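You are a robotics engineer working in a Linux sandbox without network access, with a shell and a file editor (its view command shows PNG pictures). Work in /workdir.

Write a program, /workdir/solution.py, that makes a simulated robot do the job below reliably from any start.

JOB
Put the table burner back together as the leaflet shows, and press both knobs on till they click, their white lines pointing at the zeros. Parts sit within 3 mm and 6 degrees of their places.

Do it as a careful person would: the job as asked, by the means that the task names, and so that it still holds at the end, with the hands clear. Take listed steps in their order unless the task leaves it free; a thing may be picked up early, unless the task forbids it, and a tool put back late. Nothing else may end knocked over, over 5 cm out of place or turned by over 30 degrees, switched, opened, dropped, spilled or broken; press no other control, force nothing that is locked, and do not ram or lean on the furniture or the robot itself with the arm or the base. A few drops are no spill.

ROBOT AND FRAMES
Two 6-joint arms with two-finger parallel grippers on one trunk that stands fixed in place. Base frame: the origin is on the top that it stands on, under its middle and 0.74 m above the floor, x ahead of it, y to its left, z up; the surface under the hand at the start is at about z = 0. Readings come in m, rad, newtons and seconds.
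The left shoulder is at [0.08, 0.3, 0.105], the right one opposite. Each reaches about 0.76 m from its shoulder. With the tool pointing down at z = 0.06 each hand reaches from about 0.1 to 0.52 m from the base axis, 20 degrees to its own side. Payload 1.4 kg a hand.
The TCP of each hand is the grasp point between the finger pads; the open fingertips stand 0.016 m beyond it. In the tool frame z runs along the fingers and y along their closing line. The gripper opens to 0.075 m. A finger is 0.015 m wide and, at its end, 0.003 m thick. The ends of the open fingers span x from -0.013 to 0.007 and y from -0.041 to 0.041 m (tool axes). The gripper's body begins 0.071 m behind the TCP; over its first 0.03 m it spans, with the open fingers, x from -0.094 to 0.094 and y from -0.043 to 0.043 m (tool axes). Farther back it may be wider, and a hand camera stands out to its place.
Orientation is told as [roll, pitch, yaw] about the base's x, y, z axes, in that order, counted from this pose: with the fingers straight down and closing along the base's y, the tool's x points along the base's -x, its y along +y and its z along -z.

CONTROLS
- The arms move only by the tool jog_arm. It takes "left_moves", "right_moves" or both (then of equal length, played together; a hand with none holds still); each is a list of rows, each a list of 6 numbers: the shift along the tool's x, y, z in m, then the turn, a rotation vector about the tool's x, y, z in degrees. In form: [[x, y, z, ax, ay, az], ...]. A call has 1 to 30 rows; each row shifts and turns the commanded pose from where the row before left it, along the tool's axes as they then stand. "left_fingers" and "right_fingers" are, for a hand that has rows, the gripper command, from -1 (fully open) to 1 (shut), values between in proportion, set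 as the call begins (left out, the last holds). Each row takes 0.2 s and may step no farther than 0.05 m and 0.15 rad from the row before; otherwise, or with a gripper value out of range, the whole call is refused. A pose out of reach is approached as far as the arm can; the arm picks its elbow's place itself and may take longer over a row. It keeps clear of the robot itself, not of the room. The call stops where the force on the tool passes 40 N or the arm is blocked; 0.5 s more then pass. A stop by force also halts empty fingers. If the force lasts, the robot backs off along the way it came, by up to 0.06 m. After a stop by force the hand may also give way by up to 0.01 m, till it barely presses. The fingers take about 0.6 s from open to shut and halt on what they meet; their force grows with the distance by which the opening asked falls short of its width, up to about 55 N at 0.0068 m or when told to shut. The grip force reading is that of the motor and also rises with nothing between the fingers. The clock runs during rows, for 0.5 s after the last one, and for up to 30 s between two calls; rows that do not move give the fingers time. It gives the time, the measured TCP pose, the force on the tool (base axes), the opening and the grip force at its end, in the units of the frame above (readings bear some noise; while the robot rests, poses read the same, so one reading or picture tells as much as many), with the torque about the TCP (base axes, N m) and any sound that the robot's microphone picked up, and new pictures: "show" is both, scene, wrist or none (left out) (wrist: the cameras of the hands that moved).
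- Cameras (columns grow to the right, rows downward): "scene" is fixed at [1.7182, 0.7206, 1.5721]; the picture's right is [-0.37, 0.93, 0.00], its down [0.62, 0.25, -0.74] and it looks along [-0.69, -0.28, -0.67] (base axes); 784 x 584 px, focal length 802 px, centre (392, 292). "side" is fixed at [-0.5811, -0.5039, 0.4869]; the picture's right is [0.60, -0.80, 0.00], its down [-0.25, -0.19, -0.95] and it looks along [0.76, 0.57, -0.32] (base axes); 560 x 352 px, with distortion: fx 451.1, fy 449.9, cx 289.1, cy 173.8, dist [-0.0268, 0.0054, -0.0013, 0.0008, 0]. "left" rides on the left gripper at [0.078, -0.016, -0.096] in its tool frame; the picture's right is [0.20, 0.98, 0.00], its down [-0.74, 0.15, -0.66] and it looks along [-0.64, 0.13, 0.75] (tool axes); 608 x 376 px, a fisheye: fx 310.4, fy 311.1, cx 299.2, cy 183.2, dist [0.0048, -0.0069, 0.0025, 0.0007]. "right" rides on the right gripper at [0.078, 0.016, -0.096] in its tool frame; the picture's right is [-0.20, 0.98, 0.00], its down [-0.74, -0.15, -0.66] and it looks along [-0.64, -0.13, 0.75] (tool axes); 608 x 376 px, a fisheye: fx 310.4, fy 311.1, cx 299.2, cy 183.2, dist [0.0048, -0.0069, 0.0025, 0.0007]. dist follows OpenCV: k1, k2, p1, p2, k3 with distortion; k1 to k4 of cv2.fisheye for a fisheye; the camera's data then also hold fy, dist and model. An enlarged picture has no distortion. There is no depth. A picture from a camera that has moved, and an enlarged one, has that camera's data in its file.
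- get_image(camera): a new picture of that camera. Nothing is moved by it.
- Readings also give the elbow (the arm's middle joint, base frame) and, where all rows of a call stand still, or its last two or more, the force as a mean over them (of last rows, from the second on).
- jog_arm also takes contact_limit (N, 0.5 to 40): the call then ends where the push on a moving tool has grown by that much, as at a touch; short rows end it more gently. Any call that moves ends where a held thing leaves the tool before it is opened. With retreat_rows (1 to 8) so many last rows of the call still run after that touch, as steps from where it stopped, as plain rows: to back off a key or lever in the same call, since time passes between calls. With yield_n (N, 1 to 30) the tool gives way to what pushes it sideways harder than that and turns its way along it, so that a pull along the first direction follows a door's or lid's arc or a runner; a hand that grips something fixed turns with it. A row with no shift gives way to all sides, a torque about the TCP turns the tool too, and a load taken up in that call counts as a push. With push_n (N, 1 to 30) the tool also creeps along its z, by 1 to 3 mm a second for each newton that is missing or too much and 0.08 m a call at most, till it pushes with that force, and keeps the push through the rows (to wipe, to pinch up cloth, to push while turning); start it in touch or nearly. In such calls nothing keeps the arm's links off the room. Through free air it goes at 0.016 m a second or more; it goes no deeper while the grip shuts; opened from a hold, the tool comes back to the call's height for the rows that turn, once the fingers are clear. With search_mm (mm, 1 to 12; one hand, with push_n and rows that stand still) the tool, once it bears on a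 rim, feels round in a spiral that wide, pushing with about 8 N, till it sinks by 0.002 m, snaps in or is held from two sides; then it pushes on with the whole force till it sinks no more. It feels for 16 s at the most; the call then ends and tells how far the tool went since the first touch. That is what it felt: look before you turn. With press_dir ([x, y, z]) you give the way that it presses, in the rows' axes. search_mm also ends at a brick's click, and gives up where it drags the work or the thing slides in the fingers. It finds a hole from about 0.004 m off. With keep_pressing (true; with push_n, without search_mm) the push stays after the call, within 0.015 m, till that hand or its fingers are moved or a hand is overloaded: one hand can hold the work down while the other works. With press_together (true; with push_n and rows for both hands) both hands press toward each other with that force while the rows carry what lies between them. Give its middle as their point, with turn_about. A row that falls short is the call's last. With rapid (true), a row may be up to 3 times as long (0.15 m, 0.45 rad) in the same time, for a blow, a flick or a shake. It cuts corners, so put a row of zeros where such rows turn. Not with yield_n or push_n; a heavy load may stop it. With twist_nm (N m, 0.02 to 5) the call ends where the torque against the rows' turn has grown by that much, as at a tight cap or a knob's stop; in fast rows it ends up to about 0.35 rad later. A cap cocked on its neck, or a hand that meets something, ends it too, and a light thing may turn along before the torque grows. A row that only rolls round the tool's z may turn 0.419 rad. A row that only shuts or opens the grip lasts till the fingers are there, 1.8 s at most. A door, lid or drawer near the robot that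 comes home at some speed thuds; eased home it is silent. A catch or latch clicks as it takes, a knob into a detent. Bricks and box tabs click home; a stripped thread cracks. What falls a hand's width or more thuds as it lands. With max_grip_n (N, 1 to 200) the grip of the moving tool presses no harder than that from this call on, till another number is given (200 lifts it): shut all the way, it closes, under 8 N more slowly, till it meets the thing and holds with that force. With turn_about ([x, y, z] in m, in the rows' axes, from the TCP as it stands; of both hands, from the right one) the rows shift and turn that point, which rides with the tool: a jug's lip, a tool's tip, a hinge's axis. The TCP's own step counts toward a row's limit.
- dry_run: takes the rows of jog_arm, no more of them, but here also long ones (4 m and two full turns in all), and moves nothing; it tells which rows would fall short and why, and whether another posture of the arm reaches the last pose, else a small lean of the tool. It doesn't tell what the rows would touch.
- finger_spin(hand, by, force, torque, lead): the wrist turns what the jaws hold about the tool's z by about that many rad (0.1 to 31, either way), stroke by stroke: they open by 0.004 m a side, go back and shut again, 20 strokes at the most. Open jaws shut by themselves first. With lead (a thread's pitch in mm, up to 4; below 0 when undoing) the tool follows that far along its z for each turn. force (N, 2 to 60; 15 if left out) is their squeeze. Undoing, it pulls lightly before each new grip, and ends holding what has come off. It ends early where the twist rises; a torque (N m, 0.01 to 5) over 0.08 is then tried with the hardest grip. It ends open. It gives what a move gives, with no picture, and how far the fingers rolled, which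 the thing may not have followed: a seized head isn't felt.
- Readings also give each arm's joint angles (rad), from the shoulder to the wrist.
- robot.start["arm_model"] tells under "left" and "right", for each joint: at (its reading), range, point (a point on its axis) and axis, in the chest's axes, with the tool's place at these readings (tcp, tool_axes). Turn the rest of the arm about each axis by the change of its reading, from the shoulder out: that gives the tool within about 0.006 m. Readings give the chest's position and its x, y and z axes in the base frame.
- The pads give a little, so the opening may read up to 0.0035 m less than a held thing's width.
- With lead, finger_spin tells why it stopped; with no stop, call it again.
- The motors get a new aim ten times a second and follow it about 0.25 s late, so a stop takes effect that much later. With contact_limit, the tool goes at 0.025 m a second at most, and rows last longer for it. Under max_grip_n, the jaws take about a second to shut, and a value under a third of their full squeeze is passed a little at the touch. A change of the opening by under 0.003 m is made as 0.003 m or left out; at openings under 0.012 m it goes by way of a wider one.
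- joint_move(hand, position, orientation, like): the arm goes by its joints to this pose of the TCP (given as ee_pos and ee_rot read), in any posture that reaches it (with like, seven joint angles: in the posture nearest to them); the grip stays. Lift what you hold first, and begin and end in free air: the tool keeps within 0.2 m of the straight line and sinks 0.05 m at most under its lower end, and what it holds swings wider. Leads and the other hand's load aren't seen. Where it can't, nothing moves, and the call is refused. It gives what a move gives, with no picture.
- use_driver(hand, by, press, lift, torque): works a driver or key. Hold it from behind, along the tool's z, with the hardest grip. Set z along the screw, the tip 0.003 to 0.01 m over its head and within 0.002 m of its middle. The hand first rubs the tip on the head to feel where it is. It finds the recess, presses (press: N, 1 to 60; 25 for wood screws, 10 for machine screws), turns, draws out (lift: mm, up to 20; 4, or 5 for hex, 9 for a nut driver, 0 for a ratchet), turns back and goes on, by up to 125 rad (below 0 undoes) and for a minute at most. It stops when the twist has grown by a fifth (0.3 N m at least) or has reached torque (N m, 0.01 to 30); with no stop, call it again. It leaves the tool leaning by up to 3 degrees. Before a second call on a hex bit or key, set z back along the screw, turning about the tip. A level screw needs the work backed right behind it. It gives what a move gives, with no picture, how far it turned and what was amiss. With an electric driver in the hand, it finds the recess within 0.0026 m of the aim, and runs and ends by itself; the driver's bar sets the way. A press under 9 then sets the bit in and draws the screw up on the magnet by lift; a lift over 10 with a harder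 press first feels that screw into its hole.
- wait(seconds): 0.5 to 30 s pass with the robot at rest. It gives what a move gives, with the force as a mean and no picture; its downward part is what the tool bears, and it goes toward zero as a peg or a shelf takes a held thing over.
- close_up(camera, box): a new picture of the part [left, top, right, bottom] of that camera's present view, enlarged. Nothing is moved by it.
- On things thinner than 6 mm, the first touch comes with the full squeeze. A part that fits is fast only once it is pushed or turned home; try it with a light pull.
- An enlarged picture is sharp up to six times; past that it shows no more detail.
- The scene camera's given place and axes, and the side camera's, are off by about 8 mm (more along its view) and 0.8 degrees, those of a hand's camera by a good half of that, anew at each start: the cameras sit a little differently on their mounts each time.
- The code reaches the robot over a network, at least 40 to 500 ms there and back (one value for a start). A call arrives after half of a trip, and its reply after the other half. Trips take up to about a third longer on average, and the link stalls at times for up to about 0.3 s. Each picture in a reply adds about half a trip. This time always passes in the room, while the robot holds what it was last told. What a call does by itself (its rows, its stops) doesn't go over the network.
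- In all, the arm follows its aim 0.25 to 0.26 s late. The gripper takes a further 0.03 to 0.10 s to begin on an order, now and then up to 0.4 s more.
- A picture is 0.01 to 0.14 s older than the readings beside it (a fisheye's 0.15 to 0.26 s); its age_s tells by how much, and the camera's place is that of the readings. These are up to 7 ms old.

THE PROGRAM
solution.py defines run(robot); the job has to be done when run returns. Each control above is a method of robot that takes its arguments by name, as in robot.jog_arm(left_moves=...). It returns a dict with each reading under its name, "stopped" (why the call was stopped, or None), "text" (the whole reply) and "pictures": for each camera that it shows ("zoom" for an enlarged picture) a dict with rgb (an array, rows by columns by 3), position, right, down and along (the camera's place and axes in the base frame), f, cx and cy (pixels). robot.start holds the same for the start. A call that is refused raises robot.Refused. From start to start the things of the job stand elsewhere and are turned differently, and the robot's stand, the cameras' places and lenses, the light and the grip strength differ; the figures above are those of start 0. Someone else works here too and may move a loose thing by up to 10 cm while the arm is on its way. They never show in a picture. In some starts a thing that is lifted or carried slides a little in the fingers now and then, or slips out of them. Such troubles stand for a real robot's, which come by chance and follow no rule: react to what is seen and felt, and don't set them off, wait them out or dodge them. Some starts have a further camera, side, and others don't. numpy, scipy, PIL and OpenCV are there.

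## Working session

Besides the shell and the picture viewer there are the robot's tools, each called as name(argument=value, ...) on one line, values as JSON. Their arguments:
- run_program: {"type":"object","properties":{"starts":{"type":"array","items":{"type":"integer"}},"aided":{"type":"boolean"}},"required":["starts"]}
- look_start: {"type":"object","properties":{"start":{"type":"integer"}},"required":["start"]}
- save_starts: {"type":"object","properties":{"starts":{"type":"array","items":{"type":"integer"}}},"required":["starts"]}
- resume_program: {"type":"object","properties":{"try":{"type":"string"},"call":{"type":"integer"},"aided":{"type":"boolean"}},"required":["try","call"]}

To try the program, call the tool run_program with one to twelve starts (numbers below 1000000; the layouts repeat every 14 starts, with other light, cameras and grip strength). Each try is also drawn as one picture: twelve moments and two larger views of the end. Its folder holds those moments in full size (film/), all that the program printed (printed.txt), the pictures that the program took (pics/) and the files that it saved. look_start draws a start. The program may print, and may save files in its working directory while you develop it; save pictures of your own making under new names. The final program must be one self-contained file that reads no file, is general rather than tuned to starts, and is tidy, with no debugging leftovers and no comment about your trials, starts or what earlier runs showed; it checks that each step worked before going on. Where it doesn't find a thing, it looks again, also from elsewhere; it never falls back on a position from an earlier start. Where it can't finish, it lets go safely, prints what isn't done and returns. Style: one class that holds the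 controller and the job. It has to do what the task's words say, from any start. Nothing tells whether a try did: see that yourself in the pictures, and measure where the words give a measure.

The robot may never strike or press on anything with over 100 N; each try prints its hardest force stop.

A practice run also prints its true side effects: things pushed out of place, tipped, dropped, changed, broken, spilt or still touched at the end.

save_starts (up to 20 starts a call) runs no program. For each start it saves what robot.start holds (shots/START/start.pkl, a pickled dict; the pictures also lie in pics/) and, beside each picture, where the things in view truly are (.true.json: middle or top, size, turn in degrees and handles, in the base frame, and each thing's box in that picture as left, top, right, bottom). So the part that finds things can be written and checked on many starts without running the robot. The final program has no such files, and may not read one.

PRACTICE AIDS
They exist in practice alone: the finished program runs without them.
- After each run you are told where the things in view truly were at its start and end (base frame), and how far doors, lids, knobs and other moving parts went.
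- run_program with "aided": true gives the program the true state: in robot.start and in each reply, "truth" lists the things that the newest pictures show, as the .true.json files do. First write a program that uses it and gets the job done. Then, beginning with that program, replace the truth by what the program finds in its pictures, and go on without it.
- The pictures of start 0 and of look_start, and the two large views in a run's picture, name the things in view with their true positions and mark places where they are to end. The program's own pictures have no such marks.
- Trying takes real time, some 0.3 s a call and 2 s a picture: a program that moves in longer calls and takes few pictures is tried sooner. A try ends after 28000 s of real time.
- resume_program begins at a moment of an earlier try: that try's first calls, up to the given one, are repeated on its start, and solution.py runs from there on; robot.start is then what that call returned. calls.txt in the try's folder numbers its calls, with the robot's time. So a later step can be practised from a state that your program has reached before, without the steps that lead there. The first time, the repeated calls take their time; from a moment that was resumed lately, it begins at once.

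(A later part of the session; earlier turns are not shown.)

```bash
cd /workdir; cat src/a_*.py src/b_*.py src/c_*.py
```

```text
from itertools import combinations, permutations, product
from types import SimpleNamespace as Record

import cv2
import numpy as np
from scipy.ndimage import zoom
from scipy.optimize import least_squares
from scipy.spatial.transform import Rotation

MM = 0.001
DEG = np.pi / 180
UP = np.array([0.0, 0.0, 1.0])
TOOL_DOWN = np.diag([-1.0, 1.0, -1.0])


# ---------------------------------------------------------------- poses

def turn(vector):
    """Rotation matrix of a rotation vector."""
    return cv2.Rodrigues(np.asarray(vector, float))[0]


def turn_vector(matrix):
    return Rotation.from_matrix(matrix[:3, :3]).as_rotvec()


def pose(position=(0, 0, 0), axes=None):
    result = np.eye(4)
    result[:3, 3] = position
    if axes is not None:
        result[:3, :3] = axes
    return result


def level_pose(position, yaw=0.0):
    return pose(position, turn(UP * yaw))


def inverse(frame):
    return pose(-frame[:3, :3].T @ frame[:3, 3], frame[:3, :3].T)


def carry(frame, points):
    """Points given in a frame, in that frame's parent."""
    return np.asarray(points, float) @ frame[:3, :3].T + frame[:3, 3]


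def shifted(frame, shift):
    return pose(frame[:3, 3] + shift, frame[:3, :3])


def twist_pose(twist):
    return pose(twist[:3], turn(twist[3:]))


def pose_twist(frame):
    return np.r_[frame[:3, 3], turn_vector(frame)]


def yaw_of(frame):
    return np.arctan2(frame[1, 0] - frame[0, 1], frame[0, 0] + frame[1, 1])


def levelled(frame):
    return level_pose(frame[:3, 3], yaw_of(frame))


def tilt_of(frame):
    return np.arccos(np.clip(frame[2, 2], -1, 1))


def wrap(angle, period=2 * np.pi):
    return (angle + period / 2) % period - period / 2


def heading(angle):
    return np.array([np.cos(angle), np.sin(angle), 0.0])


def distance(frame, other):
    return np.linalg.norm(frame[:3, 3] - other[:3, 3])


def spread_of(shift, angle):
    """Standard errors of a twist, from mm and degrees: one number for all three axes or one for each."""
    return np.r_[np.ones(3) * shift * MM, np.ones(3) * angle * DEG]


def without(items, *gone):
    return [item for item in items if not any(item is other for other in gone)]


# ---------------------------------------------------------------- pictures

def make_view(picture):
    """A picture with its lens, its camera's pose as read, and log tones for edge finding."""
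    axes = np.column_stack([picture["right"], picture["down"], picture["along"]])
    rgb = np.asarray(picture["rgb"])
    return Record(
        rgb=rgb,
        tone=np.log(cv2.GaussianBlur(rgb.astype(np.float32), (0, 0), 0.7) + 20),
        read=pose(picture["position"], Rotation.from_matrix(axes).as_matrix()),
        focal=np.array([picture["f"], picture.get("fy", picture["f"])]),
        centre=np.array([picture["cx"], picture["cy"]]) - 0.5,
        fisheye=np.asarray(picture["dist"]) if picture.get("model") == "fisheye" else None)


def project(view, points):
    """Pixels of points given in the camera's frame."""
    flat, depth = points[..., :2], points[..., 2:]
    if view.fisheye is None:
        return view.centre + view.focal * flat / np.maximum(depth, 1e-4)
    radius = np.linalg.norm(flat, axis=-1, keepdims=True) + 1e-12
    angle = np.minimum(np.arctan2(radius, depth), 1.6)
    bent = angle * np.polyval(np.r_[view.fisheye[::-1], 1], angle ** 2)
    return view.centre + view.focal * flat * bent / radius


def rays(view, pixels):
    """Directions, in the camera's frame, that pixels look along."""
    flat = (np.asarray(pixels, float) - view.centre) / view.focal
    bent = np.linalg.norm(flat, axis=-1, keepdims=True) + 1e-12
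    angle = np.arctan(bent)
    if view.fisheye is not None:
        angle = bent
        for _ in range(4):
            angle = bent / np.polyval(np.r_[view.fisheye[::-1], 1], angle ** 2)
    return np.concatenate([flat / bent * np.sin(angle), np.cos(angle)], axis=-1)


def inside(view, pixels, margin=3):
    size = np.array(view.rgb.shape[1::-1])
    return np.all((pixels > margin) & (pixels < size - 1 - margin), axis=-1)


def sample(image, pixels):
    """Interpolated values of an image at an array of pixels."""
    flat = pixels.reshape(-1, 2).astype(np.float32)
    padded = np.pad(flat, ((0, -len(flat) % 256 if len(flat) else 256), (0, 0))).reshape(-1, 256, 2)
    values = cv2.remap(image, padded, None, cv2.INTER_LINEAR, borderMode=cv2.BORDER_REPLICATE)
    return values.reshape(-1, *image.shape[2:])[:len(flat)].reshape(pixels.shape[:-1] + image.shape[2:])


def edge_normals(view, points, tangents):
    """Pixels of edge points, and the unit normals of the edges in the picture."""
    pixels = project(view, points)
    along = project(view, points + 1e-4 * tangents) - pixels
    along /= np.linalg.norm(along, axis=-1, keepdims=True) + 1e-12
    return pixels, np.stack([-along[..., 1], along[..., 0]], axis=-1)


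def edge_peaks(view, pixels, normals, reach):
    """Offsets (pixels) and strengths (0 to 1) of the picture's edges along each normal."""
    steps = np.arange(-reach - 3, reach + 4)
    line = pixels[:, None] + steps[:, None] * normals[:, None]
    aside = 1.5 * normals[:, None, ::-1] * [1, -1]
    profile = sum(sample(view.tone, line + k * aside) for k in (-1, 0, 1)) / 3
    slope = np.linalg.norm(profile[:, 2:] - profile[:, :-2], axis=-1)
    before, here, after = slope[:, 1:-3], slope[:, 2:-2], slope[:, 3:-1]
    crisp = np.maximum(here - 0.7 * np.minimum(slope[:, :-4], slope[:, 4:]) - 0.015, 0)
    strength = crisp / (crisp + 0.06) * ((here >= before) & (here > after))
    fraction = 0.5 * (after - before) / np.maximum(2 * here - before - after, 1e-6)
    return steps[3:-3] + np.clip(fraction, -0.5, 0.5), strength


# ---------------------------------------------------------------- shapes
# Given in mm about the middle of each thing's underside. An edge is a row of point, tangent and,
# for the outline of an upright cylinder, its signed radius. Solids hide edges and block paths.

def circle(radius, z, x=0, y=0):
    angle = np.linspace(0, 2 * np.pi, int(14 + 1.5 * radius), endpoint=False)
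    cos, sin, zero = np.cos(angle), np.sin(angle), 0 * angle
    return Record(edges=np.c_[x + radius * cos, y + radius * sin, z + zero, -sin, cos, zero, zero])


def line(start, end, step=3.0, limb=0):
    span = np.subtract(end, start)
    length = np.linalg.norm(span)
    count = max(2, int(length / step))
    points = start + span * (np.arange(count)[:, None] + 0.5) / count
    return Record(edges=np.c_[points, np.tile(np.r_[span / length, limb], (count, 1))])


def join(*pieces):
    widths = {"edges": 7, "tubes": 6, "boxes": 6}
    return Record(**{key: np.vstack([getattr(piece, key, np.zeros((0, width))) for piece in pieces])
                     for key, width in widths.items()})


def cylinder(radius, low, high, x=0, y=0, bore=-9):
    limbs = [line((x, y, low), (x, y, high), limb=sign * radius) for sign in (-1, 1)]
    return join(circle(radius, low, x, y), circle(radius, high, x, y), *limbs,
                Record(tubes=[[x, y, bore, radius, low, high]]))


def box(low, high, step=4.0):
    corners = np.array([low, high], float)
    sides = []
    for pick in np.ndindex(2, 2, 2):
        for axis in np.flatnonzero(np.array(pick) == 0):
            start = corners[pick, (0, 1, 2)]
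            sides.append(line(start, np.where(np.arange(3) == axis, high, start), step))
    return join(*sides, Record(boxes=[np.r_[corners.min(0), corners.max(0)]]))


def shape(*pieces):
    whole = join(*pieces)
    return Record(points=whole.edges[:, :3] * MM, tangents=whole.edges[:, 3:6],
                  limbs=whole.edges[:, 6] * MM, tubes=whole.tubes * MM, boxes=whole.boxes * MM,
                  extent=np.abs(whole.edges[:, :3]).max(0) * MM)


SIGNS = (-1, 1)
SOCKETS = {"large": (-78, 28), "small": (78, 28)}
SPINDLES = {"large": (-78, -80), "small": (78, -80)}
LEG_HOLES = [(x + 60 * a, y + 60 * b) for x, y in SOCKETS.values() for a in SIGNS for b in SIGNS]
BURNER_TOP = 50 * MM
TRAY_FLOOR = 4 * MM
TRAY_HALF = np.array([132.5, 162.5]) * MM


def burner_shape():
    pieces = [Record(boxes=[[-160, -105, 0, 160, 105, 50]])]
    pieces += [line((-160, 104.8 * s, 50), (160, 104.8 * s, 50), 5) for s in SIGNS]
    pieces += [line((159.8 * s, -105, 50), (159.8 * s, 105, 50), 5) for s in SIGNS]
    pieces += [circle(4.8, 50, *hole) for hole in LEG_HOLES]
    for size, bore in (("large", 16), ("small", 12.5)):
        socket, spindle = SOCKETS[size], SPINDLES[size]
        pieces += [cylinder(30, 50, 54.7, *socket, bore=bore), circle(bore, 54.7, *socket),
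                   cylinder(9, 50, 53, *spindle), cylinder(3, 53, 64, *spindle)]
    return shape(*pieces)


def tray_shape():
    x, y = TRAY_HALF / MM
    return shape(*[box((-x, (y - 6) * s, 0), (x, y * s, 14)) for s in SIGNS],
                 *[box(((x - 6) * s, -y, 0), (x * s, y, 14)) for s in SIGNS])


def ring_shape():
    walls = [[0, 0, 50.3, 53.3, 9, 12.2], [0, 0, 49.3, 51.8, 2.2, 9], [0, 0, 31.1, 50.3, 0, 2.2]]
    return shape(circle(53.3, 12.2), circle(50.3, 12.2), circle(48.3, 2.2), circle(31.1, 2.2), Record(tubes=walls))


def body_shape(radius, stem):
    return shape(cylinder(radius, 22, 36, bore=radius - 5), cylinder(stem, 2, 22),
                 circle(radius - 4, 36), circle(radius - 5, 35), Record(tubes=[[0, 0, -9, radius, 22, 30]]))


def crown_shape(radius):
    return shape(cylinder(radius, 5, 16, bore=radius - 9), circle(radius - 8, 16), circle(radius - 9, 15),
                 Record(tubes=[[0, 0, -9, radius - 8, 0, 10]]))


def cap_shape(radius):
    return shape(cylinder(radius, 6.2, 12.2), Record(tubes=[[0, 0, -9, radius - 10, 0, 7]]))


def support_shape():
    pieces = [cylinder(3.8, 3.5, 35.7, 60 * a, 60 * b) for a in SIGNS for b in SIGNS]
    pieces += [Record(tubes=[[60 * a, 60 * b, -9, 2.5, 0, 4]]) for a in SIGNS for b in SIGNS]
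    for s in SIGNS:
        pieces += [box((-63.8, 60 * s - 3.8, 35.7), (63.8, 60 * s + 3.8, 44.1), 5),
                   box((60 * s - 3.8, -63.8, 35.7), (60 * s + 3.8, 63.8, 44.1), 5),
                   box((35.3 * s, -3.7, 45.5), (63.8 * s, 3.7, 54.2)),
                   box((-3.7, 35.3 * s, 45.5), (3.7, 63.8 * s, 54.2))]
    return shape(*pieces)


def knob_shape():
    stripe = [line((1.5 * s, 2.9, 24.6), (1.5 * s, 17.4, 24.6), 1.2) for s in SIGNS]
    stripe += [line((-1.5, y, 24.6), (1.5, y, 24.6), 1.2) for y in (2.9, 17.4)]
    return shape(cylinder(17.9, 0.1, 8.1), box((-5.9, -16.7, 8.1), (5.9, 16.7, 23.2), 2), *stripe)


# A finger's cross-sections in the tool frame, mm: z, near x, far x, inner y, outer y.
FINGER = np.array([[16, 3.2, -4.7, 0.2, 2.5], [14.5, 5.2, -7.1, 0.2, 2.8], [4, 5.1, -17.9, 0.3, 4.9],
                   [-6, 5.1, -25, 0.4, 6.2], [-22, 5, -39.5, 1.4, 11.8],
                   [-40, 4.9, -55.6, 2.5, 19.6], [-54, 4.8, -87.6, 3.4, 25.4]]) * MM


def finger_corners(opening):
    """Corners of both fingers in the tool frame: finger, section, corner, coordinate."""
    z, near, far, inner, outer = FINGER.T
    outline = ((near, inner), (near, outer), ((near + far) / 2, outer),
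               (far, np.minimum(outer, inner + 3 * MM)), (far, inner))
    return np.array([np.stack([np.c_[x, sign * (opening / 2 + y), z] for x, y in outline], axis=1)
                     for sign in SIGNS])


def grips(width, tip, contact, yaw=0, cant=0, cost=0):
    """Ways to grip a part, with the tool leaning more or less about its closing line (mm and degrees).

    The pads meet the part around the contact point and the fingertips reach down to the height tip.
    """
    result = []
    for lean in (0, 6, 12, 17, 22, 26, 34, -11, -22):
        axes = turn([cant * DEG, 0, 0]) @ turn([0, -lean * DEG, 0]) @ TOOL_DOWN
        height = tip * MM - (finger_corners(0).reshape(-1, 3) @ axes[2]).min()
        middle = np.subtract(contact, (3, 0, 0)) * MM
        tool = level_pose((0, 0, 0), yaw * DEG) @ pose(middle + axes[:, 2] * (height - middle[2]) / axes[2, 2], axes)
        result.append(Record(pose=tool, hold=inverse(tool), width=width * MM, opening=min(width + 15, 75) * MM,
                             tip=tip * MM, cost=cost + (lean / 14) ** 2))
    return result


def part_kind(name, model, tint, face, top, seat, depth, places, turns, *grip_sets):
    """One kind of part (lengths in mm).

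    face: points on it that have its tint; top: height of its clearest outline; seat: height of its
    underside once it is in place; depth: how far it sinks in; turns: its order of symmetry.
    """
    feet = [(x + r * np.cos(a), y + r * np.sin(a), low) for x, y, _, r, low, _ in model.tubes
            for a in np.arange(12) * np.pi / 6]
    return Record(name=name, shape=model, tint=tint, face=shape(face).points, top=top * MM, depth=depth * MM,
                  grips=sum(grip_sets, []), hull=np.vstack([model.points[::3], feet]),
                  radius=np.linalg.norm(model.points[:, :2], axis=1).max(), height=model.extent[2],
                  seats=[pose(np.r_[place, seat] * MM) for place in places],
                  round=turns == ROUND, period=2 * np.pi / turns,
                  turns=[level_pose((0, 0, 0), 2 * np.pi * k / turns) for k in range(turns)])


ROUND = 24
BURNER = burner_shape()
TRAY = tray_shape()
RING = part_kind("drip ring", ring_shape(), "grey", circle(36, 2.2), 12.2, 50, 6.5, SOCKETS.values(), ROUND,
                 *[grips(2.5, 3.5, (0, 51 * s, 9), cant=-8.5 * s) for s in SIGNS])
BODIES = [part_kind(f"{size} burner body", body_shape(radius, stem), "grey", circle(radius - 2, 36), 36, 34, 22,
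                    [SOCKETS[size]], ROUND, grips(2 * radius, 22, (0, 0, 30)))
          for size, radius, stem in (("large", 27, 15.7), ("small", 21, 12.2))]
CROWNS = [part_kind(f"{size} flame crown", crown_shape(radius), "yellow", circle(radius - 4, 16), 16, 65, 5,
                    [SOCKETS[size]], ROUND, grips(2 * radius, 4, (0, 0, 11)))
          for size, radius in (("large", 29), ("small", 23))]
CAPS = [part_kind(f"{size} burner cap", cap_shape(radius), "grey", circle(radius - 8, 13), 12.2, 75, 6,
                  [SOCKETS[size]], ROUND, grips(2 * radius, 4.5, (0, 0, 9)))
        for size, radius in (("large", 29), ("small", 23))]
SUPPORT = part_kind("pan support", support_shape(), "grey",
                    join(*[line((-60, 60 * s, 44), (60, 60 * s, 44), 10) for s in SIGNS]), 44.1, 44, 6,
                    SOCKETS.values(), 4, *[grips(8, 27, (21, 60 * s, 40)) for s in SIGNS],
                    *[grips(29, 43, (0, 49.5 * s, 49), cost=1.5) for s in SIGNS])
KNOB = part_kind("knob", knob_shape(), "red", circle(11, 8), 8.1, 53, 12, SPINDLES.values(), 1,
                 *[grips(12, 10, (0, 0, 18), yaw) for yaw in (90, 270)],
                 *[grips(34, 10, (0, 0, 18), yaw, cost=0.8) for yaw in (0, 180)])
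# In the leaflet's order.
KINDS = [RING, *BODIES, *CROWNS, *CAPS, SUPPORT, KNOB]


def turned_like(kind, frame, other):
    """Of the poses that a part's symmetry makes the same as this one, the one turned most like the other."""
    yaw = yaw_of(inverse(frame) @ other)
    return frame @ level_pose((0, 0, 0), yaw if kind.round else yaw - wrap(yaw, kind.period))


def blocked(solid, points, eye, skin=0.3 * MM):
    """Which lines of sight from the points to the eye, all in its frame, pass through a shape."""
    way = eye - points
    way = np.where(np.abs(way) < 1e-9, 1e-9, way)
    hit = np.zeros(len(points), bool)
    for corners in solid.boxes:
        ends = np.array([corners[:3] + skin - points, corners[3:] - skin - points]) / way
        hit |= np.maximum(ends.min(0).max(1), 0) < np.minimum(ends.max(0).min(1), 1)
    for x, y, bore, radius, low, high in solid.tubes:
        ends = np.clip((np.array([[low + skin], [high - skin]]) - points[:, 2]) / way[:, 2], 0, 1)
        start, flat = points[:, :2] - (x, y), way[:, :2]
        nearest = np.clip(-(start * flat).sum(1) / (flat ** 2).sum(1), ends.min(0), ends.max(0))
        reach = np.linalg.norm(start + np.vstack([ends, nearest])[..., None] * flat, axis=-1)
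        hit |= (ends[0] != ends[1]) & (reach[2] < radius - skin) & (reach.max(0) > bore + skin)
    return hit


def clearance(solid, frame, points):
    """Distance of points from a shape at a pose and from all that lies under it; far points get 0.1 m."""
    local, gaps = carry(inverse(frame), points), np.full(len(points), 0.1)
    near = np.all(np.abs(local) < solid.extent + 40 * MM, axis=1)
    if near.any():
        local = local[near]
        beyond = np.maximum((solid.boxes[:, None, :3] - local) * [1, 1, 0], local - solid.boxes[:, None, 3:])
        x, y, bore, radius, _, high = solid.tubes.T[..., None]
        reach = np.hypot(local[:, 0] - x, local[:, 1] - y)
        across = np.maximum(np.maximum(reach - radius, bore - reach), 0)
        gaps[near] = np.vstack([np.linalg.norm(np.maximum(beyond, 0), axis=-1),
                                np.hypot(across, np.maximum(local[:, 2] - high, 0))]).min(0)
    return gaps


def finger_outlines(view, tool, opening):
    """Convex patches, in pixels, that the fingers cover; tool is given in the camera's frame."""
    pixels = project(view, carry(tool, finger_corners(opening))).astype(np.float32)
    return [cv2.convexHull(finger[k:k + 2].reshape(-1, 2))[:, 0]
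            for finger in pixels for k in range(len(FINGER) - 1)]


def hand_mask(view, tool, opening, margin=7):
    mask = np.zeros(view.rgb.shape[:2], np.uint8)
    palm = np.array([(x, y, z) for x in (-90, -40, 12) for y in range(-66, 67, 22) for z in (-53, -130)])
    patches = [cv2.convexHull(project(view, carry(tool, palm * MM)).astype(np.float32))[:, 0]]
    for patch in patches + finger_outlines(view, tool, opening):
        cv2.fillConvexPoly(mask, np.round(np.clip(patch, -9000, 9000)).astype(np.int32), 255)
    return cv2.dilate(mask, np.ones((2 * margin + 1, 2 * margin + 1), np.uint8))
```

```bash
cd /workdir; cat src/d_*.py src/e_*.py src/f_*.py
```

```text
# ---------------------------------------------------------------- fitting shapes to pictures

def visible_edges(view, model, frame, screens=()):
    """Points and tangents (camera frame) of a shape's edges that the picture can show."""
    eye = inverse(frame)[:3, 3]
    toward = (eye - model.points) * [1, 1, 0]
    away = np.linalg.norm(toward, axis=1, keepdims=True) + 1e-9
    radius = model.limbs[:, None]
    ratio = np.minimum(np.abs(radius) / away, 1)
    points = model.points + (np.abs(radius) * ratio * toward
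                             + radius * np.sqrt(1 - ratio ** 2) * np.cross(UP, toward)) / away
    seen = ~blocked(model, points, eye)
    points, tangents = carry(frame, points[seen]), model.tangents[seen] @ frame[:3, :3].T
    seen = in_sight(view, points, screens)
    return points[seen], tangents[seen]


def in_sight(view, points, screens=()):
    """Which points (camera frame) are in the picture and hidden by neither hand nor screens."""
    pixels = project(view, points)
    seen = inside(view, pixels) & (points[:, 2] > 0.02) & (sample(view.mask, pixels) == 0)
    for solid, frame in screens:
        local = inverse(frame)
        seen[seen] = ~blocked(solid, carry(local, points[seen]), local[:3, 3])
    return seen


def pixel_slopes(view, points, normals, pivot):
    """How far each edge moves along its normal per unit of twist about the pivot frame."""
    moved = project(view, points + 1e-5 * pivot[:3, :3].T[:, None]) - project(view, points)
    shift = (moved * normals).sum(-1).T / 1e-5
    return np.c_[shift, np.cross(carry(inverse(pivot), points), shift)]


def match_peaks(offsets, strengths, expected, width):
    """For each expected offset, the best peak nearby and its weight."""
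    weights = strengths * np.exp(-0.5 * np.minimum(((offsets - expected[..., None]) / width) ** 2, 40))
    best = weights.argmax(-1)
    return offsets[np.arange(len(offsets)), best], weights.max(-1)


def fit_shape(view, model, guess, spread, pivot=None, screens=(), draws=600):
    """Pose (camera frame) near the guess at which a shape's edges lie on the picture's.

    Spread holds the guess's standard errors along and about the axes of the pivot frame. The result
    has the score (0 to 1), the number of edge points seen and the picture's information on the twist.
    """
    pivot = guess if pivot is None else pivot
    spread = np.asarray(spread, float)
    prior = np.diag(spread ** -2.0)
    local = inverse(pivot) @ guess
    twist = np.zeros(6)
    result = Record(pose=guess, score=0.0, count=0, info=np.zeros((6, 6)), twist=twist)
    for widths in ((4, 3, 2, 1.5), (2.5, 1.8, 1.3, 1), (1.2, 1, 1)):
        moved = pivot @ twist_pose(twist)
        points, tangents = visible_edges(view, model, moved @ local, screens)
        if len(points) < 12:
            return result
        pixels, normals = edge_normals(view, points, tangents)
        slopes = pixel_slopes(view, points, normals, moved)
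        doubt = np.percentile(np.linalg.norm(slopes * spread, axis=1), 80) if draws else 0
        offsets, strengths = edge_peaks(view, pixels, normals, int(min(6 + 2.5 * doubt, 70)))
        strengths *= sample(view.mask, pixels[:, None] + offsets[..., None] * normals[:, None]) == 0
        order = np.argsort(-strengths, axis=1)[:, :8 if draws else 4]
        offsets, strengths = (np.take_along_axis(a, order, 1).astype(np.float32) for a in (offsets, strengths))
        steps = np.zeros((1, 6))
        if draws:
            drawn = np.random.default_rng(0).normal(size=(draws, 6)) * spread
            thin = slice(None, None, 1 + len(points) // 120)
            merit = match_peaks(offsets[thin], strengths[thin], (drawn @ slopes[thin].T).astype(np.float32),
                                float(max(2.0, doubt / 4)))[1].sum(1)
            steps, draws = np.r_[steps, drawn[np.argsort(-merit)[:24]]], 0
        for width in np.repeat(widths, 2):
            found, weights = match_peaks(offsets, strengths, steps @ slopes.T, width)
            weighted = slopes.T * weights[:, None] / (1 + width ** 2)
            info = weighted @ slopes
            steps = np.linalg.solve(info + prior, weighted @ found[..., None] - prior @ twist[:, None])[..., 0]
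        weights = match_peaks(offsets, strengths, steps @ slopes.T, widths[-1])[1]
        best = np.argmax(weights.sum(1) - 0.5 * (((twist + steps) / spread) ** 2).sum(1))
        twist = pose_twist(twist_pose(twist) @ twist_pose(steps[best]))
    return Record(pose=pivot @ twist_pose(twist) @ local, score=weights[best].mean(), count=len(points),
                  info=info[best], twist=twist)


# ---------------------------------------------------------------- finding things

CELL = 1.5 * MM
GROUND_CELL = 4 * MM
GROUND = np.dstack(np.meshgrid(np.arange(0.06, 0.72, GROUND_CELL), np.arange(-0.84, 0.84, GROUND_CELL), 0))


def has_tint(rgb, tint):
    red, green, blue = np.moveaxis(rgb.astype(np.float32) + 8, -1, 0)
    is_red = (red > 1.35 * green) & (red - green > 2.5 * (green - blue))
    is_yellow = (green > 1.45 * blue) & (red > green) & ~is_red
    is_blue = blue > 1.3 * red
    return {"red": is_red, "yellow": is_yellow, "blue": is_blue, "grey": ~(is_red | is_yellow | is_blue)}[tint]


def plane_ahead(view, height):
    """A level frame in the middle of what a camera sees at this height."""
    ahead = view.camera[:3, 2] * [1, 1, 0]
    x, y, _ = view.camera[:3, 3] + 0.22 * ahead / np.linalg.norm(ahead)
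    return pose((x, y, height))


def plan_view(view, plane, half=0.3, cell=CELL):
    """The picture laid on a frame's ground plane: the cells' places, their pixels and which are seen."""
    steps = np.arange(-half, half, cell)
    places = carry(plane, np.dstack(np.meshgrid(steps, steps, 0)))
    points = carry(inverse(view.camera), places)
    seen = in_sight(view, points.reshape(-1, 3)).reshape(len(steps), -1)
    return places, project(view, points), seen


def strongest(response, count, floor, apart=15):
    peaks = np.argwhere((response == cv2.dilate(response, np.ones((apart, apart)))) & (response > floor))
    return [tuple(peak) for peak in peaks[np.argsort(-response[tuple(peaks.T)])[:count]]]


def correlate(image, offsets, values):
    """For every cell, the mean of the image at the offsets (in cells), weighted by the values."""
    half = int(np.abs(offsets[:, :2]).max()) + 1
    kernel = np.zeros((2 * half + 1, 2 * half + 1), np.float32)
    column, row = np.round(offsets[:, :2]).astype(int).T + half
    np.add.at(kernel, (row, column), values / len(offsets))
    return cv2.filter2D(image.astype(np.float32), -1, kernel, borderType=cv2.BORDER_CONSTANT)


def propose(view, kind, plane, half=0.3, cell=CELL):
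    """Rough poses, each with its strength, at which a part of this kind may stand on a plane."""
    places, pixels, seen = plan_view(view, plane @ pose(UP * kind.top), half, cell)
    tone = sample(view.tone, pixels)
    gradient = cv2.Sobel(tone, -1, 1, 0) + 1j * cv2.Sobel(tone, -1, 0, 1)
    field = (gradient ** 2).sum(-1)
    field = seen * field / (np.abs(field) + 0.5)
    field = [cv2.GaussianBlur(part, (0, 0), 0.8) for part in (field.real, field.imag)]
    tinted = has_tint(sample(view.rgb, pixels), kind.tint)
    level = (np.abs(kind.shape.points[:, 2] - kind.top) < 0.2 * MM) & (kind.shape.tangents[:, 2] == 0)
    yaws = np.arange(0, kind.period, cell / 0.024) if kind is SUPPORT else [0.0]
    responses = []
    for yaw in yaws:
        frame = level_pose((0, 0, 0), yaw)
        points = carry(frame, kind.shape.points[level]) / cell
        across = -(carry(frame, kind.shape.tangents[level]) @ [1, 1j, 0]) ** 2
        outline = correlate(field[0], points, across.real) + correlate(field[1], points, across.imag)
        if kind is KNOB:
            outline = 0.5 * outline + correlate(tinted, 0.8 * points, 0.4) - correlate(tinted, 1.5 * points, 0.8)
        responses.append(outline * correlate(tinted, carry(frame, kind.face) / cell, 1.0) ** 2)
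    best = np.argmax(responses, axis=0)
    response = np.max(responses, axis=0) * (np.linalg.norm(places - view.camera[:3, 3], axis=-1) < 0.44)
    return [(response[peak], pose(places[peak], plane[:3, :3]) @ level_pose(-UP * kind.top, yaws[best[peak]]))
            for peak in strongest(response, 5, 0.1)]


def colours_at(view, points, screens=()):
    return sample(view.rgb, project(view, points[in_sight(view, points, screens)]))


def has_its_colour(view, part, screens=()):
    face = colours_at(view, carry(inverse(view.camera) @ part.pose, part.kind.face), screens)
    return len(face) > 3 and has_tint(face, part.kind.tint).mean() > 0.5


def right_way_round(view, kind, frame):
    """Whether a knob at this pose (camera frame) has its white line at the right end; other parts always pass."""
    if kind is not KNOB:
        return True
    stripe = shape(line((0, 6, 24.6), (0, 15, 24.6), 1)).points
    white, plain = (colours_at(view, carry(frame, stripe * [1, end, 1])) for end in (1, -1))
    return min(len(white), len(plain)) < 3 or white[:, 1].mean() > plain[:, 1].mean() + 12


def sight(view, kind, guess, spread, screens=(), any_yaw=False):
    """The best fit of a part near a guessed pose, with both poses in the base frame."""
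    yaws = np.arange(12) * 30 * DEG if any_yaw and kind is KNOB else [0.0]
    spread = np.r_[spread[:5], 12 * DEG if len(yaws) > 1 else 1e-3 if kind.round else spread[5]]
    fits = [fit_shape(view, kind.shape, inverse(view.camera) @ guess @ level_pose((0, 0, 0), yaw), spread,
                      screens=screens) for yaw in yaws]
    for fit in fits:
        fit.score *= right_way_round(view, kind, fit.pose) * min(1, fit.count / (0.2 * len(kind.shape.points)))
    best = max(fits, key=lambda fit: fit.score)
    return Record(kind=kind, pose=view.camera @ best.pose, score=best.score, merit=(best.score - 0.3) * best.count)


def shows(view, kind, frame, screens=()):
    """Whether most of a part at this pose would be in the picture."""
    return in_sight(view, carry(inverse(view.camera) @ frame, kind.hull), screens).mean() > 0.55


def clutter(view, part):
    """How much of the ground around a part, or of a cap's smooth top, is crossed by edges."""
    frame = inverse(view.camera) @ part.pose
    pixels = project(view, carry(frame, part.kind.shape.points))
    normals = np.array([heading(angle)[:2] for angle in np.arange(0, 360, 6) * DEG])
    outline = pixels[np.argmax(pixels @ normals.T, axis=0)]
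    scale = view.focal[0] * MM / np.linalg.norm(frame[:3, 3])
    shares = []
    for margin in (7, -11) if "cap" in part.kind.name else (7,):
        probes = outline + margin * scale * normals
        seen = inside(view, probes) & (sample(view.mask, probes) == 0)
        edges = edge_peaks(view, probes, normals, int(3 * scale) + 1)[1].max(1) > 0.5
        shares.append(edges[seen].mean() if seen.mean() > 0.3 else 1.0)
    return max(shares)


def find_parts(view, screens=(), known=()):
    """The parts that stand upright and clear on a tray or the table."""
    guesses = [(kind, guess) for kind in KINDS for _, guess in propose(view, kind, plane_ahead(view, TRAY_FLOOR))]
    found = [sight(view, kind, guess, spread_of((3, 3, 2), (0.5, 0.5, 2.5)), screens, any_yaw=True)
             for kind, guess in guesses + [(part.kind, part.pose) for part in known]
             if shows(view, kind, guess, screens)]
    return [part for part in found if part.score > 0.45 and has_its_colour(view, part, screens)
            and part.score - 0.5 * clutter(view, part) > 0.3]


def find_strayed(view, kind, screens=(), known=()):
    """The best fits of a part, other than the known ones, that lies under the hand at any height and slant."""
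    def possible(frame):
        return (-15 * MM < carry(frame, kind.hull)[:, 2].min() < 0.11
                and all(distance(frame, other) > 20 * MM for other in known))

    tool = view.camera @ view.tool
    middle = tool[:3, 3] + tool[:3, 2] * (40 * MM - tool[2, 3]) / tool[2, 2]
    step = 13 if kind.radius > 50 * MM else 19
    slants = [heading(way) * slant * DEG for slant in range(0, 6 * step, step) for way in
              np.linspace(0, 2 * np.pi, 1 + int(360 / step * np.sin(slant * DEG)), endpoint=False)]
    planes = [pose(middle, turn(slant)) @ pose(UP * offset * MM) for slant in slants for offset in range(-80, 81, 20)]
    guesses = [guess for plane in planes if (inverse(plane) @ view.camera)[2, 3] > 80 * MM
               for guess in propose(view, kind, plane, 0.11 + kind.radius, CELL + kind.radius / 60)
               if possible(guess[1])]
    found = [sight(view, kind, guess, spread_of((4, 4, 7), (6, 6, 4)), screens, any_yaw=True)
             for _, guess in sorted(guesses, key=lambda guess: -guess[0])[:40]]
    found = [part for part in found if possible(part.pose) and has_its_colour(view, part, screens)]
    return sorted(found, key=lambda part: -part.merit)[:4]


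def find_trays(views):
    """The poses of the blue trays, one on each side."""
    votes, weights = np.zeros((2, *GROUND.shape[:2]))
    for view in views:
        points = carry(inverse(view.camera), GROUND + UP * 12 * MM)
        weight = view.ground * np.linalg.norm(points, axis=-1) ** -6
        votes += weight * (2.0 * has_tint(sample(view.rgb, project(view, points)), "blue") - 1)
        weights += weight
    blue = votes / np.maximum(weights, 1)
    offsets = np.array(list(product(range(-60, 61), range(-60, 61), [0])))
    yaws = np.arange(-90, 90, 1.5) * DEG
    responses = []
    for yaw in yaws:
        beyond = (np.abs(offsets @ turn(UP * yaw))[:, :2] * GROUND_CELL - TRAY_HALF).max(1)
        near = beyond < 25 * MM
        responses.append(correlate(blue, offsets[near], np.clip(-beyond[near] / GROUND_CELL, -1, 1)))
    best = np.argmax(responses, axis=0)
    return [level_pose(GROUND[peak], yaws[best[peak]]) for peak in strongest(np.max(responses, axis=0), 2, 0.3, 101)]


def find_bare_ground(views, trays, corners):
    """A map of the ground's height on the trays' floors and on the bare table between trays and corners."""
    bare, patch = np.zeros(GROUND.shape[:2], bool), np.ones((5, 5), np.uint8)
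    for view in views:
        tone = sample(view.tone, project(view, carry(inverse(view.camera), GROUND)))
        even = cv2.morphologyEx(tone, cv2.MORPH_GRADIENT, patch).max(-1) < 0.2
        bare |= even & (cv2.erode(view.ground.astype(np.uint8), patch) > 0)
    corners = np.vstack([corners, *(carry(tray, TRAY.points) for tray in trays)])
    between = cv2.fillConvexPoly(np.zeros(bare.shape, np.uint8), cv2.convexHull(ground_cells(corners).astype(int)), 1)
    heights = np.where(bare & (between > 0), 0, np.nan).astype(np.float32)
    for tray in trays:
        beyond = (np.abs(carry(inverse(tray), GROUND))[..., :2] - TRAY_HALF).max(-1)
        heights[beyond < 6 * MM] = np.nan
        heights[beyond < -12 * MM] = TRAY_FLOOR
    return heights


def ground_cells(points):
    return (points - GROUND[0, 0])[..., :2] / GROUND_CELL


def dark_spots(view):
    """Places (base frame) of small dark spots on an even ground at the height of the burner's top."""
    places, pixels, seen = plan_view(view, plane_ahead(view, BURNER_TOP))
    tone = sample(view.tone, pixels).mean(-1)
    core = cv2.GaussianBlur(tone, (0, 0), 1.5)
    rim = np.zeros((23, 23), np.uint8)
    cv2.circle(rim, (11, 11), 10, 1)
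    darkness = (cv2.erode(core, rim) - core) * seen
    return np.array([places[peak] for peak in strongest(darkness, 24, 0.25, 13)]).reshape(-1, 3)


def find_burner(view, model, screens=()):
    """The best fit of the burner (camera frame), found by the pattern of its holes and spindles."""
    spots = dark_spots(view)
    marks = np.array([(*mark, 50) for mark in LEG_HOLES + list(SPINDLES.values())]) * MM
    seen, known = spots @ [1, 1j, 0], marks @ [1, 1j, 0]
    matches = {}
    for (a, b), (i, j) in product(combinations(range(len(seen)), 2), permutations(range(len(known)), 2)):
        scale = (seen[b] - seen[a]) / (known[j] - known[i])
        if 0.8 < abs(scale) < 1.25 and abs(known[j] - known[i]) > 0.1:
            gaps = np.abs((seen[a] + scale * (known - known[i]))[:, None] - seen)
            pairs = tuple((mark, gaps[mark].argmin()) for mark in np.flatnonzero(gaps.min(1) < 12 * MM))
            if len(pairs) >= 4:
                origin = seen[a] - scale * known[i]
                matches[pairs] = level_pose((origin.real, origin.imag, 0), np.angle(scale))
    best = Record(score=0.0, count=0)
    for pairs in sorted(matches, key=len, reverse=True)[:10]:
        mark, spot = np.array(pairs).T
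        guess = inverse(view.camera) @ matches[pairs]
        pixels = project(view, carry(inverse(view.camera), spots[spot]))
        twist = least_squares(
            lambda twist: np.r_[(project(view, carry(guess @ twist_pose(twist), marks[mark])) - pixels).ravel(),
                                twist / [0.05, 0.05, 0.015, 0.04, 0.04, 0.2]],
            np.zeros(6), loss="soft_l1").x
        fit = fit_shape(view, model, guess @ twist_pose(twist), spread_of(1.5, 0.8), screens=screens)
        if fit.count > 150 and fit.score > best.score:
            best = fit
    return best


def fit_fingers(view, tool, opening):
    """The fit of the tool (camera frame) by the outline of its fingers."""
    corners = finger_corners(opening) / MM
    ridges = [line(finger[k, c], finger[k + 1, c], 1) for finger in corners for k in range(5) for c in range(5)]
    tips = [line(finger[k, c - 1], finger[k, c], 0.3) for finger in corners for k in (0, 1) for c in range(5)]
    edges = join(*ridges, *tips).edges
    bare = Record(**{**vars(view), "mask": np.zeros(view.rgb.shape[:2], np.uint8)})
    for doubt in (5 * MM, 2 * MM):
        pixels, normals = edge_normals(view, carry(tool, edges[:, :3] * MM), edges[:, 3:6] @ tool[:3, :3].T)
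        mask = hand_mask(view, tool, opening, 0)
        outer = (sample(mask, pixels + 1.8 * normals) < 128) | (sample(mask, pixels - 1.8 * normals) < 128)
        fit = fit_shape(bare, shape(Record(edges=edges[outer])), tool, [doubt] * 3 + [0.03 * DEG] * 3, draws=3000)
        tool = fit.pose
    return fit


# ---------------------------------------------------------------- arm kinematics

JOINTS = [0, 1, 3, 4, 5, 6]
# Standard errors of what an arm's readings don't tell: each joint's offset and give, the twist of
# the arm's foot, the lasting twist of its tool and the play that changes with posture and load.
PLAY = spread_of(0.8, 0.2)
ARM_DOUBT = np.r_[np.array([1, 1, 1, 2.5, 2.5, 1.5]) * DEG, [0.005] * 6,
                  spread_of(6, 0.6), spread_of(1.2, 0.5), PLAY]


def make_arm(start, hand):
    model, chest = start["arm_model"][hand], pose(start["chest position"], np.transpose(start["chest axes"]))
    points = carry(chest, np.array(model["point"])[JOINTS])
    axes = np.array(model["axis"])[JOINTS] @ chest[:3, :3].T
    axes /= np.linalg.norm(axes, axis=1, keepdims=True)
    home = chest @ pose(model["tcp"], Rotation.from_matrix(np.transpose(model["tool_axes"])).as_matrix())
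    wrist = points[5] + axes[5] * ((points[4] - points[5]) @ axes[5])
    arm = Record(hand=hand, side=np.sign(points[0, 1]), points=points, axes=axes, home=home,
                 at=np.array(model["at"])[JOINTS], limits=np.array(model["range"])[JOINTS],
                 foot=points[0] * [1, 1, 0], wrist=carry(inverse(home), wrist),
                 shoulder=np.linalg.norm((points[1] - points[0])[:2]),
                 links=np.linalg.norm(np.diff([*points[1:4], wrist], axis=0), axis=1))
    arm.home_angles, ways = link_angles(arm, home)
    arm.signs = np.sign((ways * axes).sum(1))
    return arm


def link_angles(arm, tool):
    """The angles between the links that put the tool at a pose, and the axes they are counted about."""
    wrist, pointing = carry(tool, arm.wrist) - arm.foot, tool[:3, 2]
    azimuth = np.arctan2(wrist[1], wrist[0])
    out, side = heading(azimuth), heading(azimuth + np.pi / 2)
    lean = np.arctan2(pointing @ out, -pointing[2])
    fifth = out * np.cos(lean) + UP * np.sin(lean)
    upper, fore, last = arm.links
    ahead = wrist @ out - last * np.sin(lean) - arm.shoulder
    above = wrist[2] + last * np.cos(lean) - arm.points[1, 2]
    span, slope = np.hypot(ahead, above), np.arctan2(ahead, above)
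    first = slope - np.arccos(np.clip((upper ** 2 + span ** 2 - fore ** 2) / (2 * upper * span), -1, 1))
    second = slope + np.arccos(np.clip((fore ** 2 + span ** 2 - upper ** 2) / (2 * fore * span), -1, 1))
    roll = np.arctan2(fifth @ tool[:3, 1], -fifth @ tool[:3, 0])
    angles = [azimuth, first, second - first, -lean - second, np.arcsin(pointing @ side), roll]
    return np.array(angles), np.array([UP, side, side, side, fifth, pointing])


def joints_of(arm, tool):
    return arm.at + arm.signs * (link_angles(arm, tool)[0] - arm.home_angles)


def tool_of(arm, joints):
    result = arm.home
    for point, axis, angle in zip(arm.points[::-1], arm.axes[::-1], (joints - arm.at)[::-1]):
        axes = turn(axis * angle)
        result = pose(point - axes @ point, axes) @ result
    return result


def true_tool(arm, errors, joints):
    """Where the tool truly is at these joint readings."""
    bent = joints + errors[:6] + errors[6:12] * (joints - arm.at)
    return twist_pose(errors[12:18]) @ tool_of(arm, bent) @ twist_pose(errors[18:24] + errors[24:])


def joint_readings(arm, errors, tool):
    """The joint readings at which the tool truly has this pose."""
    foot, tip = twist_pose(errors[12:18]), twist_pose(errors[18:24] + errors[24:])
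    bent = joints_of(arm, inverse(foot) @ tool @ inverse(tip))
    return arm.at + (bent - errors[:6] - arm.at) / (1 + errors[6:12])


def stance_pose(arm, azimuth, radius, height, lean=0.0, aside=0.0, roll=0.0):
    """A tool pose given about the arm's foot; lean tips the fingers outward."""
    axes = turn(UP * azimuth) @ turn([0, -lean, 0]) @ turn([aside, 0, 0]) @ turn(UP * roll) @ TOOL_DOWN
    return pose(arm.foot + heading(azimuth) * radius + UP * height, axes)


def stance_of(arm, tool):
    x, y, z = tool[:3, 3] - arm.foot
    azimuth = np.arctan2(y, x)
    pitch, aside, roll = Rotation.from_matrix(turn(-UP * azimuth) @ tool[:3, :3] @ TOOL_DOWN).as_euler("YXZ")
    return np.array([azimuth, np.hypot(x, y), z, -pitch, aside, roll])


def camera_housing(arm):
    return np.array([95, -20 * arm.side, -115]) * MM


def ease(arm, joints, tool):
    """Roughly how many radians a posture has to spare; below zero the arm can't take it."""
    room = np.minimum(joints - arm.limits[:, 0], arm.limits[:, 1] - joints) - 0.02
    azimuth, pitch, bend = (arm.home_angles + arm.signs * (joints - arm.at))[:3]
    shoulder = arm.foot + heading(azimuth) * arm.shoulder + UP * arm.points[1, 2]
    upper = heading(azimuth) * np.sin(pitch) + UP * np.cos(pitch)
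    housing = carry(tool, camera_housing(arm)) - shoulder
    gap = min(np.linalg.norm(housing - link * max(housing @ link, 0)) for link in (upper, -UP))
    return min(room.min(), 0.5 * (bend - 0.3), 8 * (gap - 0.068))


def hand_points(arm, opening):
    """Points on the hand's surface, in the tool frame."""
    fingers = zoom(finger_corners(opening)[:, :, [0, 1, 2, 3, 4, 0]], (1, 19 / 7, 16 / 6, 1), order=1)
    palm = [(x, y, -56) for x in range(-90, 11, 10) for y in range(-50, 51, 10)]
    motors = [(-80, y, z) for y in (-25, 25) for z in (-100, -140)] + [(-110, 0, -170)]
    housing = camera_housing(arm) + 28 * MM * np.vstack([np.eye(3), -np.eye(3), [[0.6, 0, 0.8]]])
    return np.vstack([fingers.reshape(-1, 3), np.array(palm + motors) * MM, housing])


def drawn_back(tool, length):
    """A tool pose moved as nearly upward as the fingers can slide past what lies between them."""
    way = UP - tool[2, 1] * tool[:3, 1]
    return shifted(tool, way / np.linalg.norm(way) * length)
```

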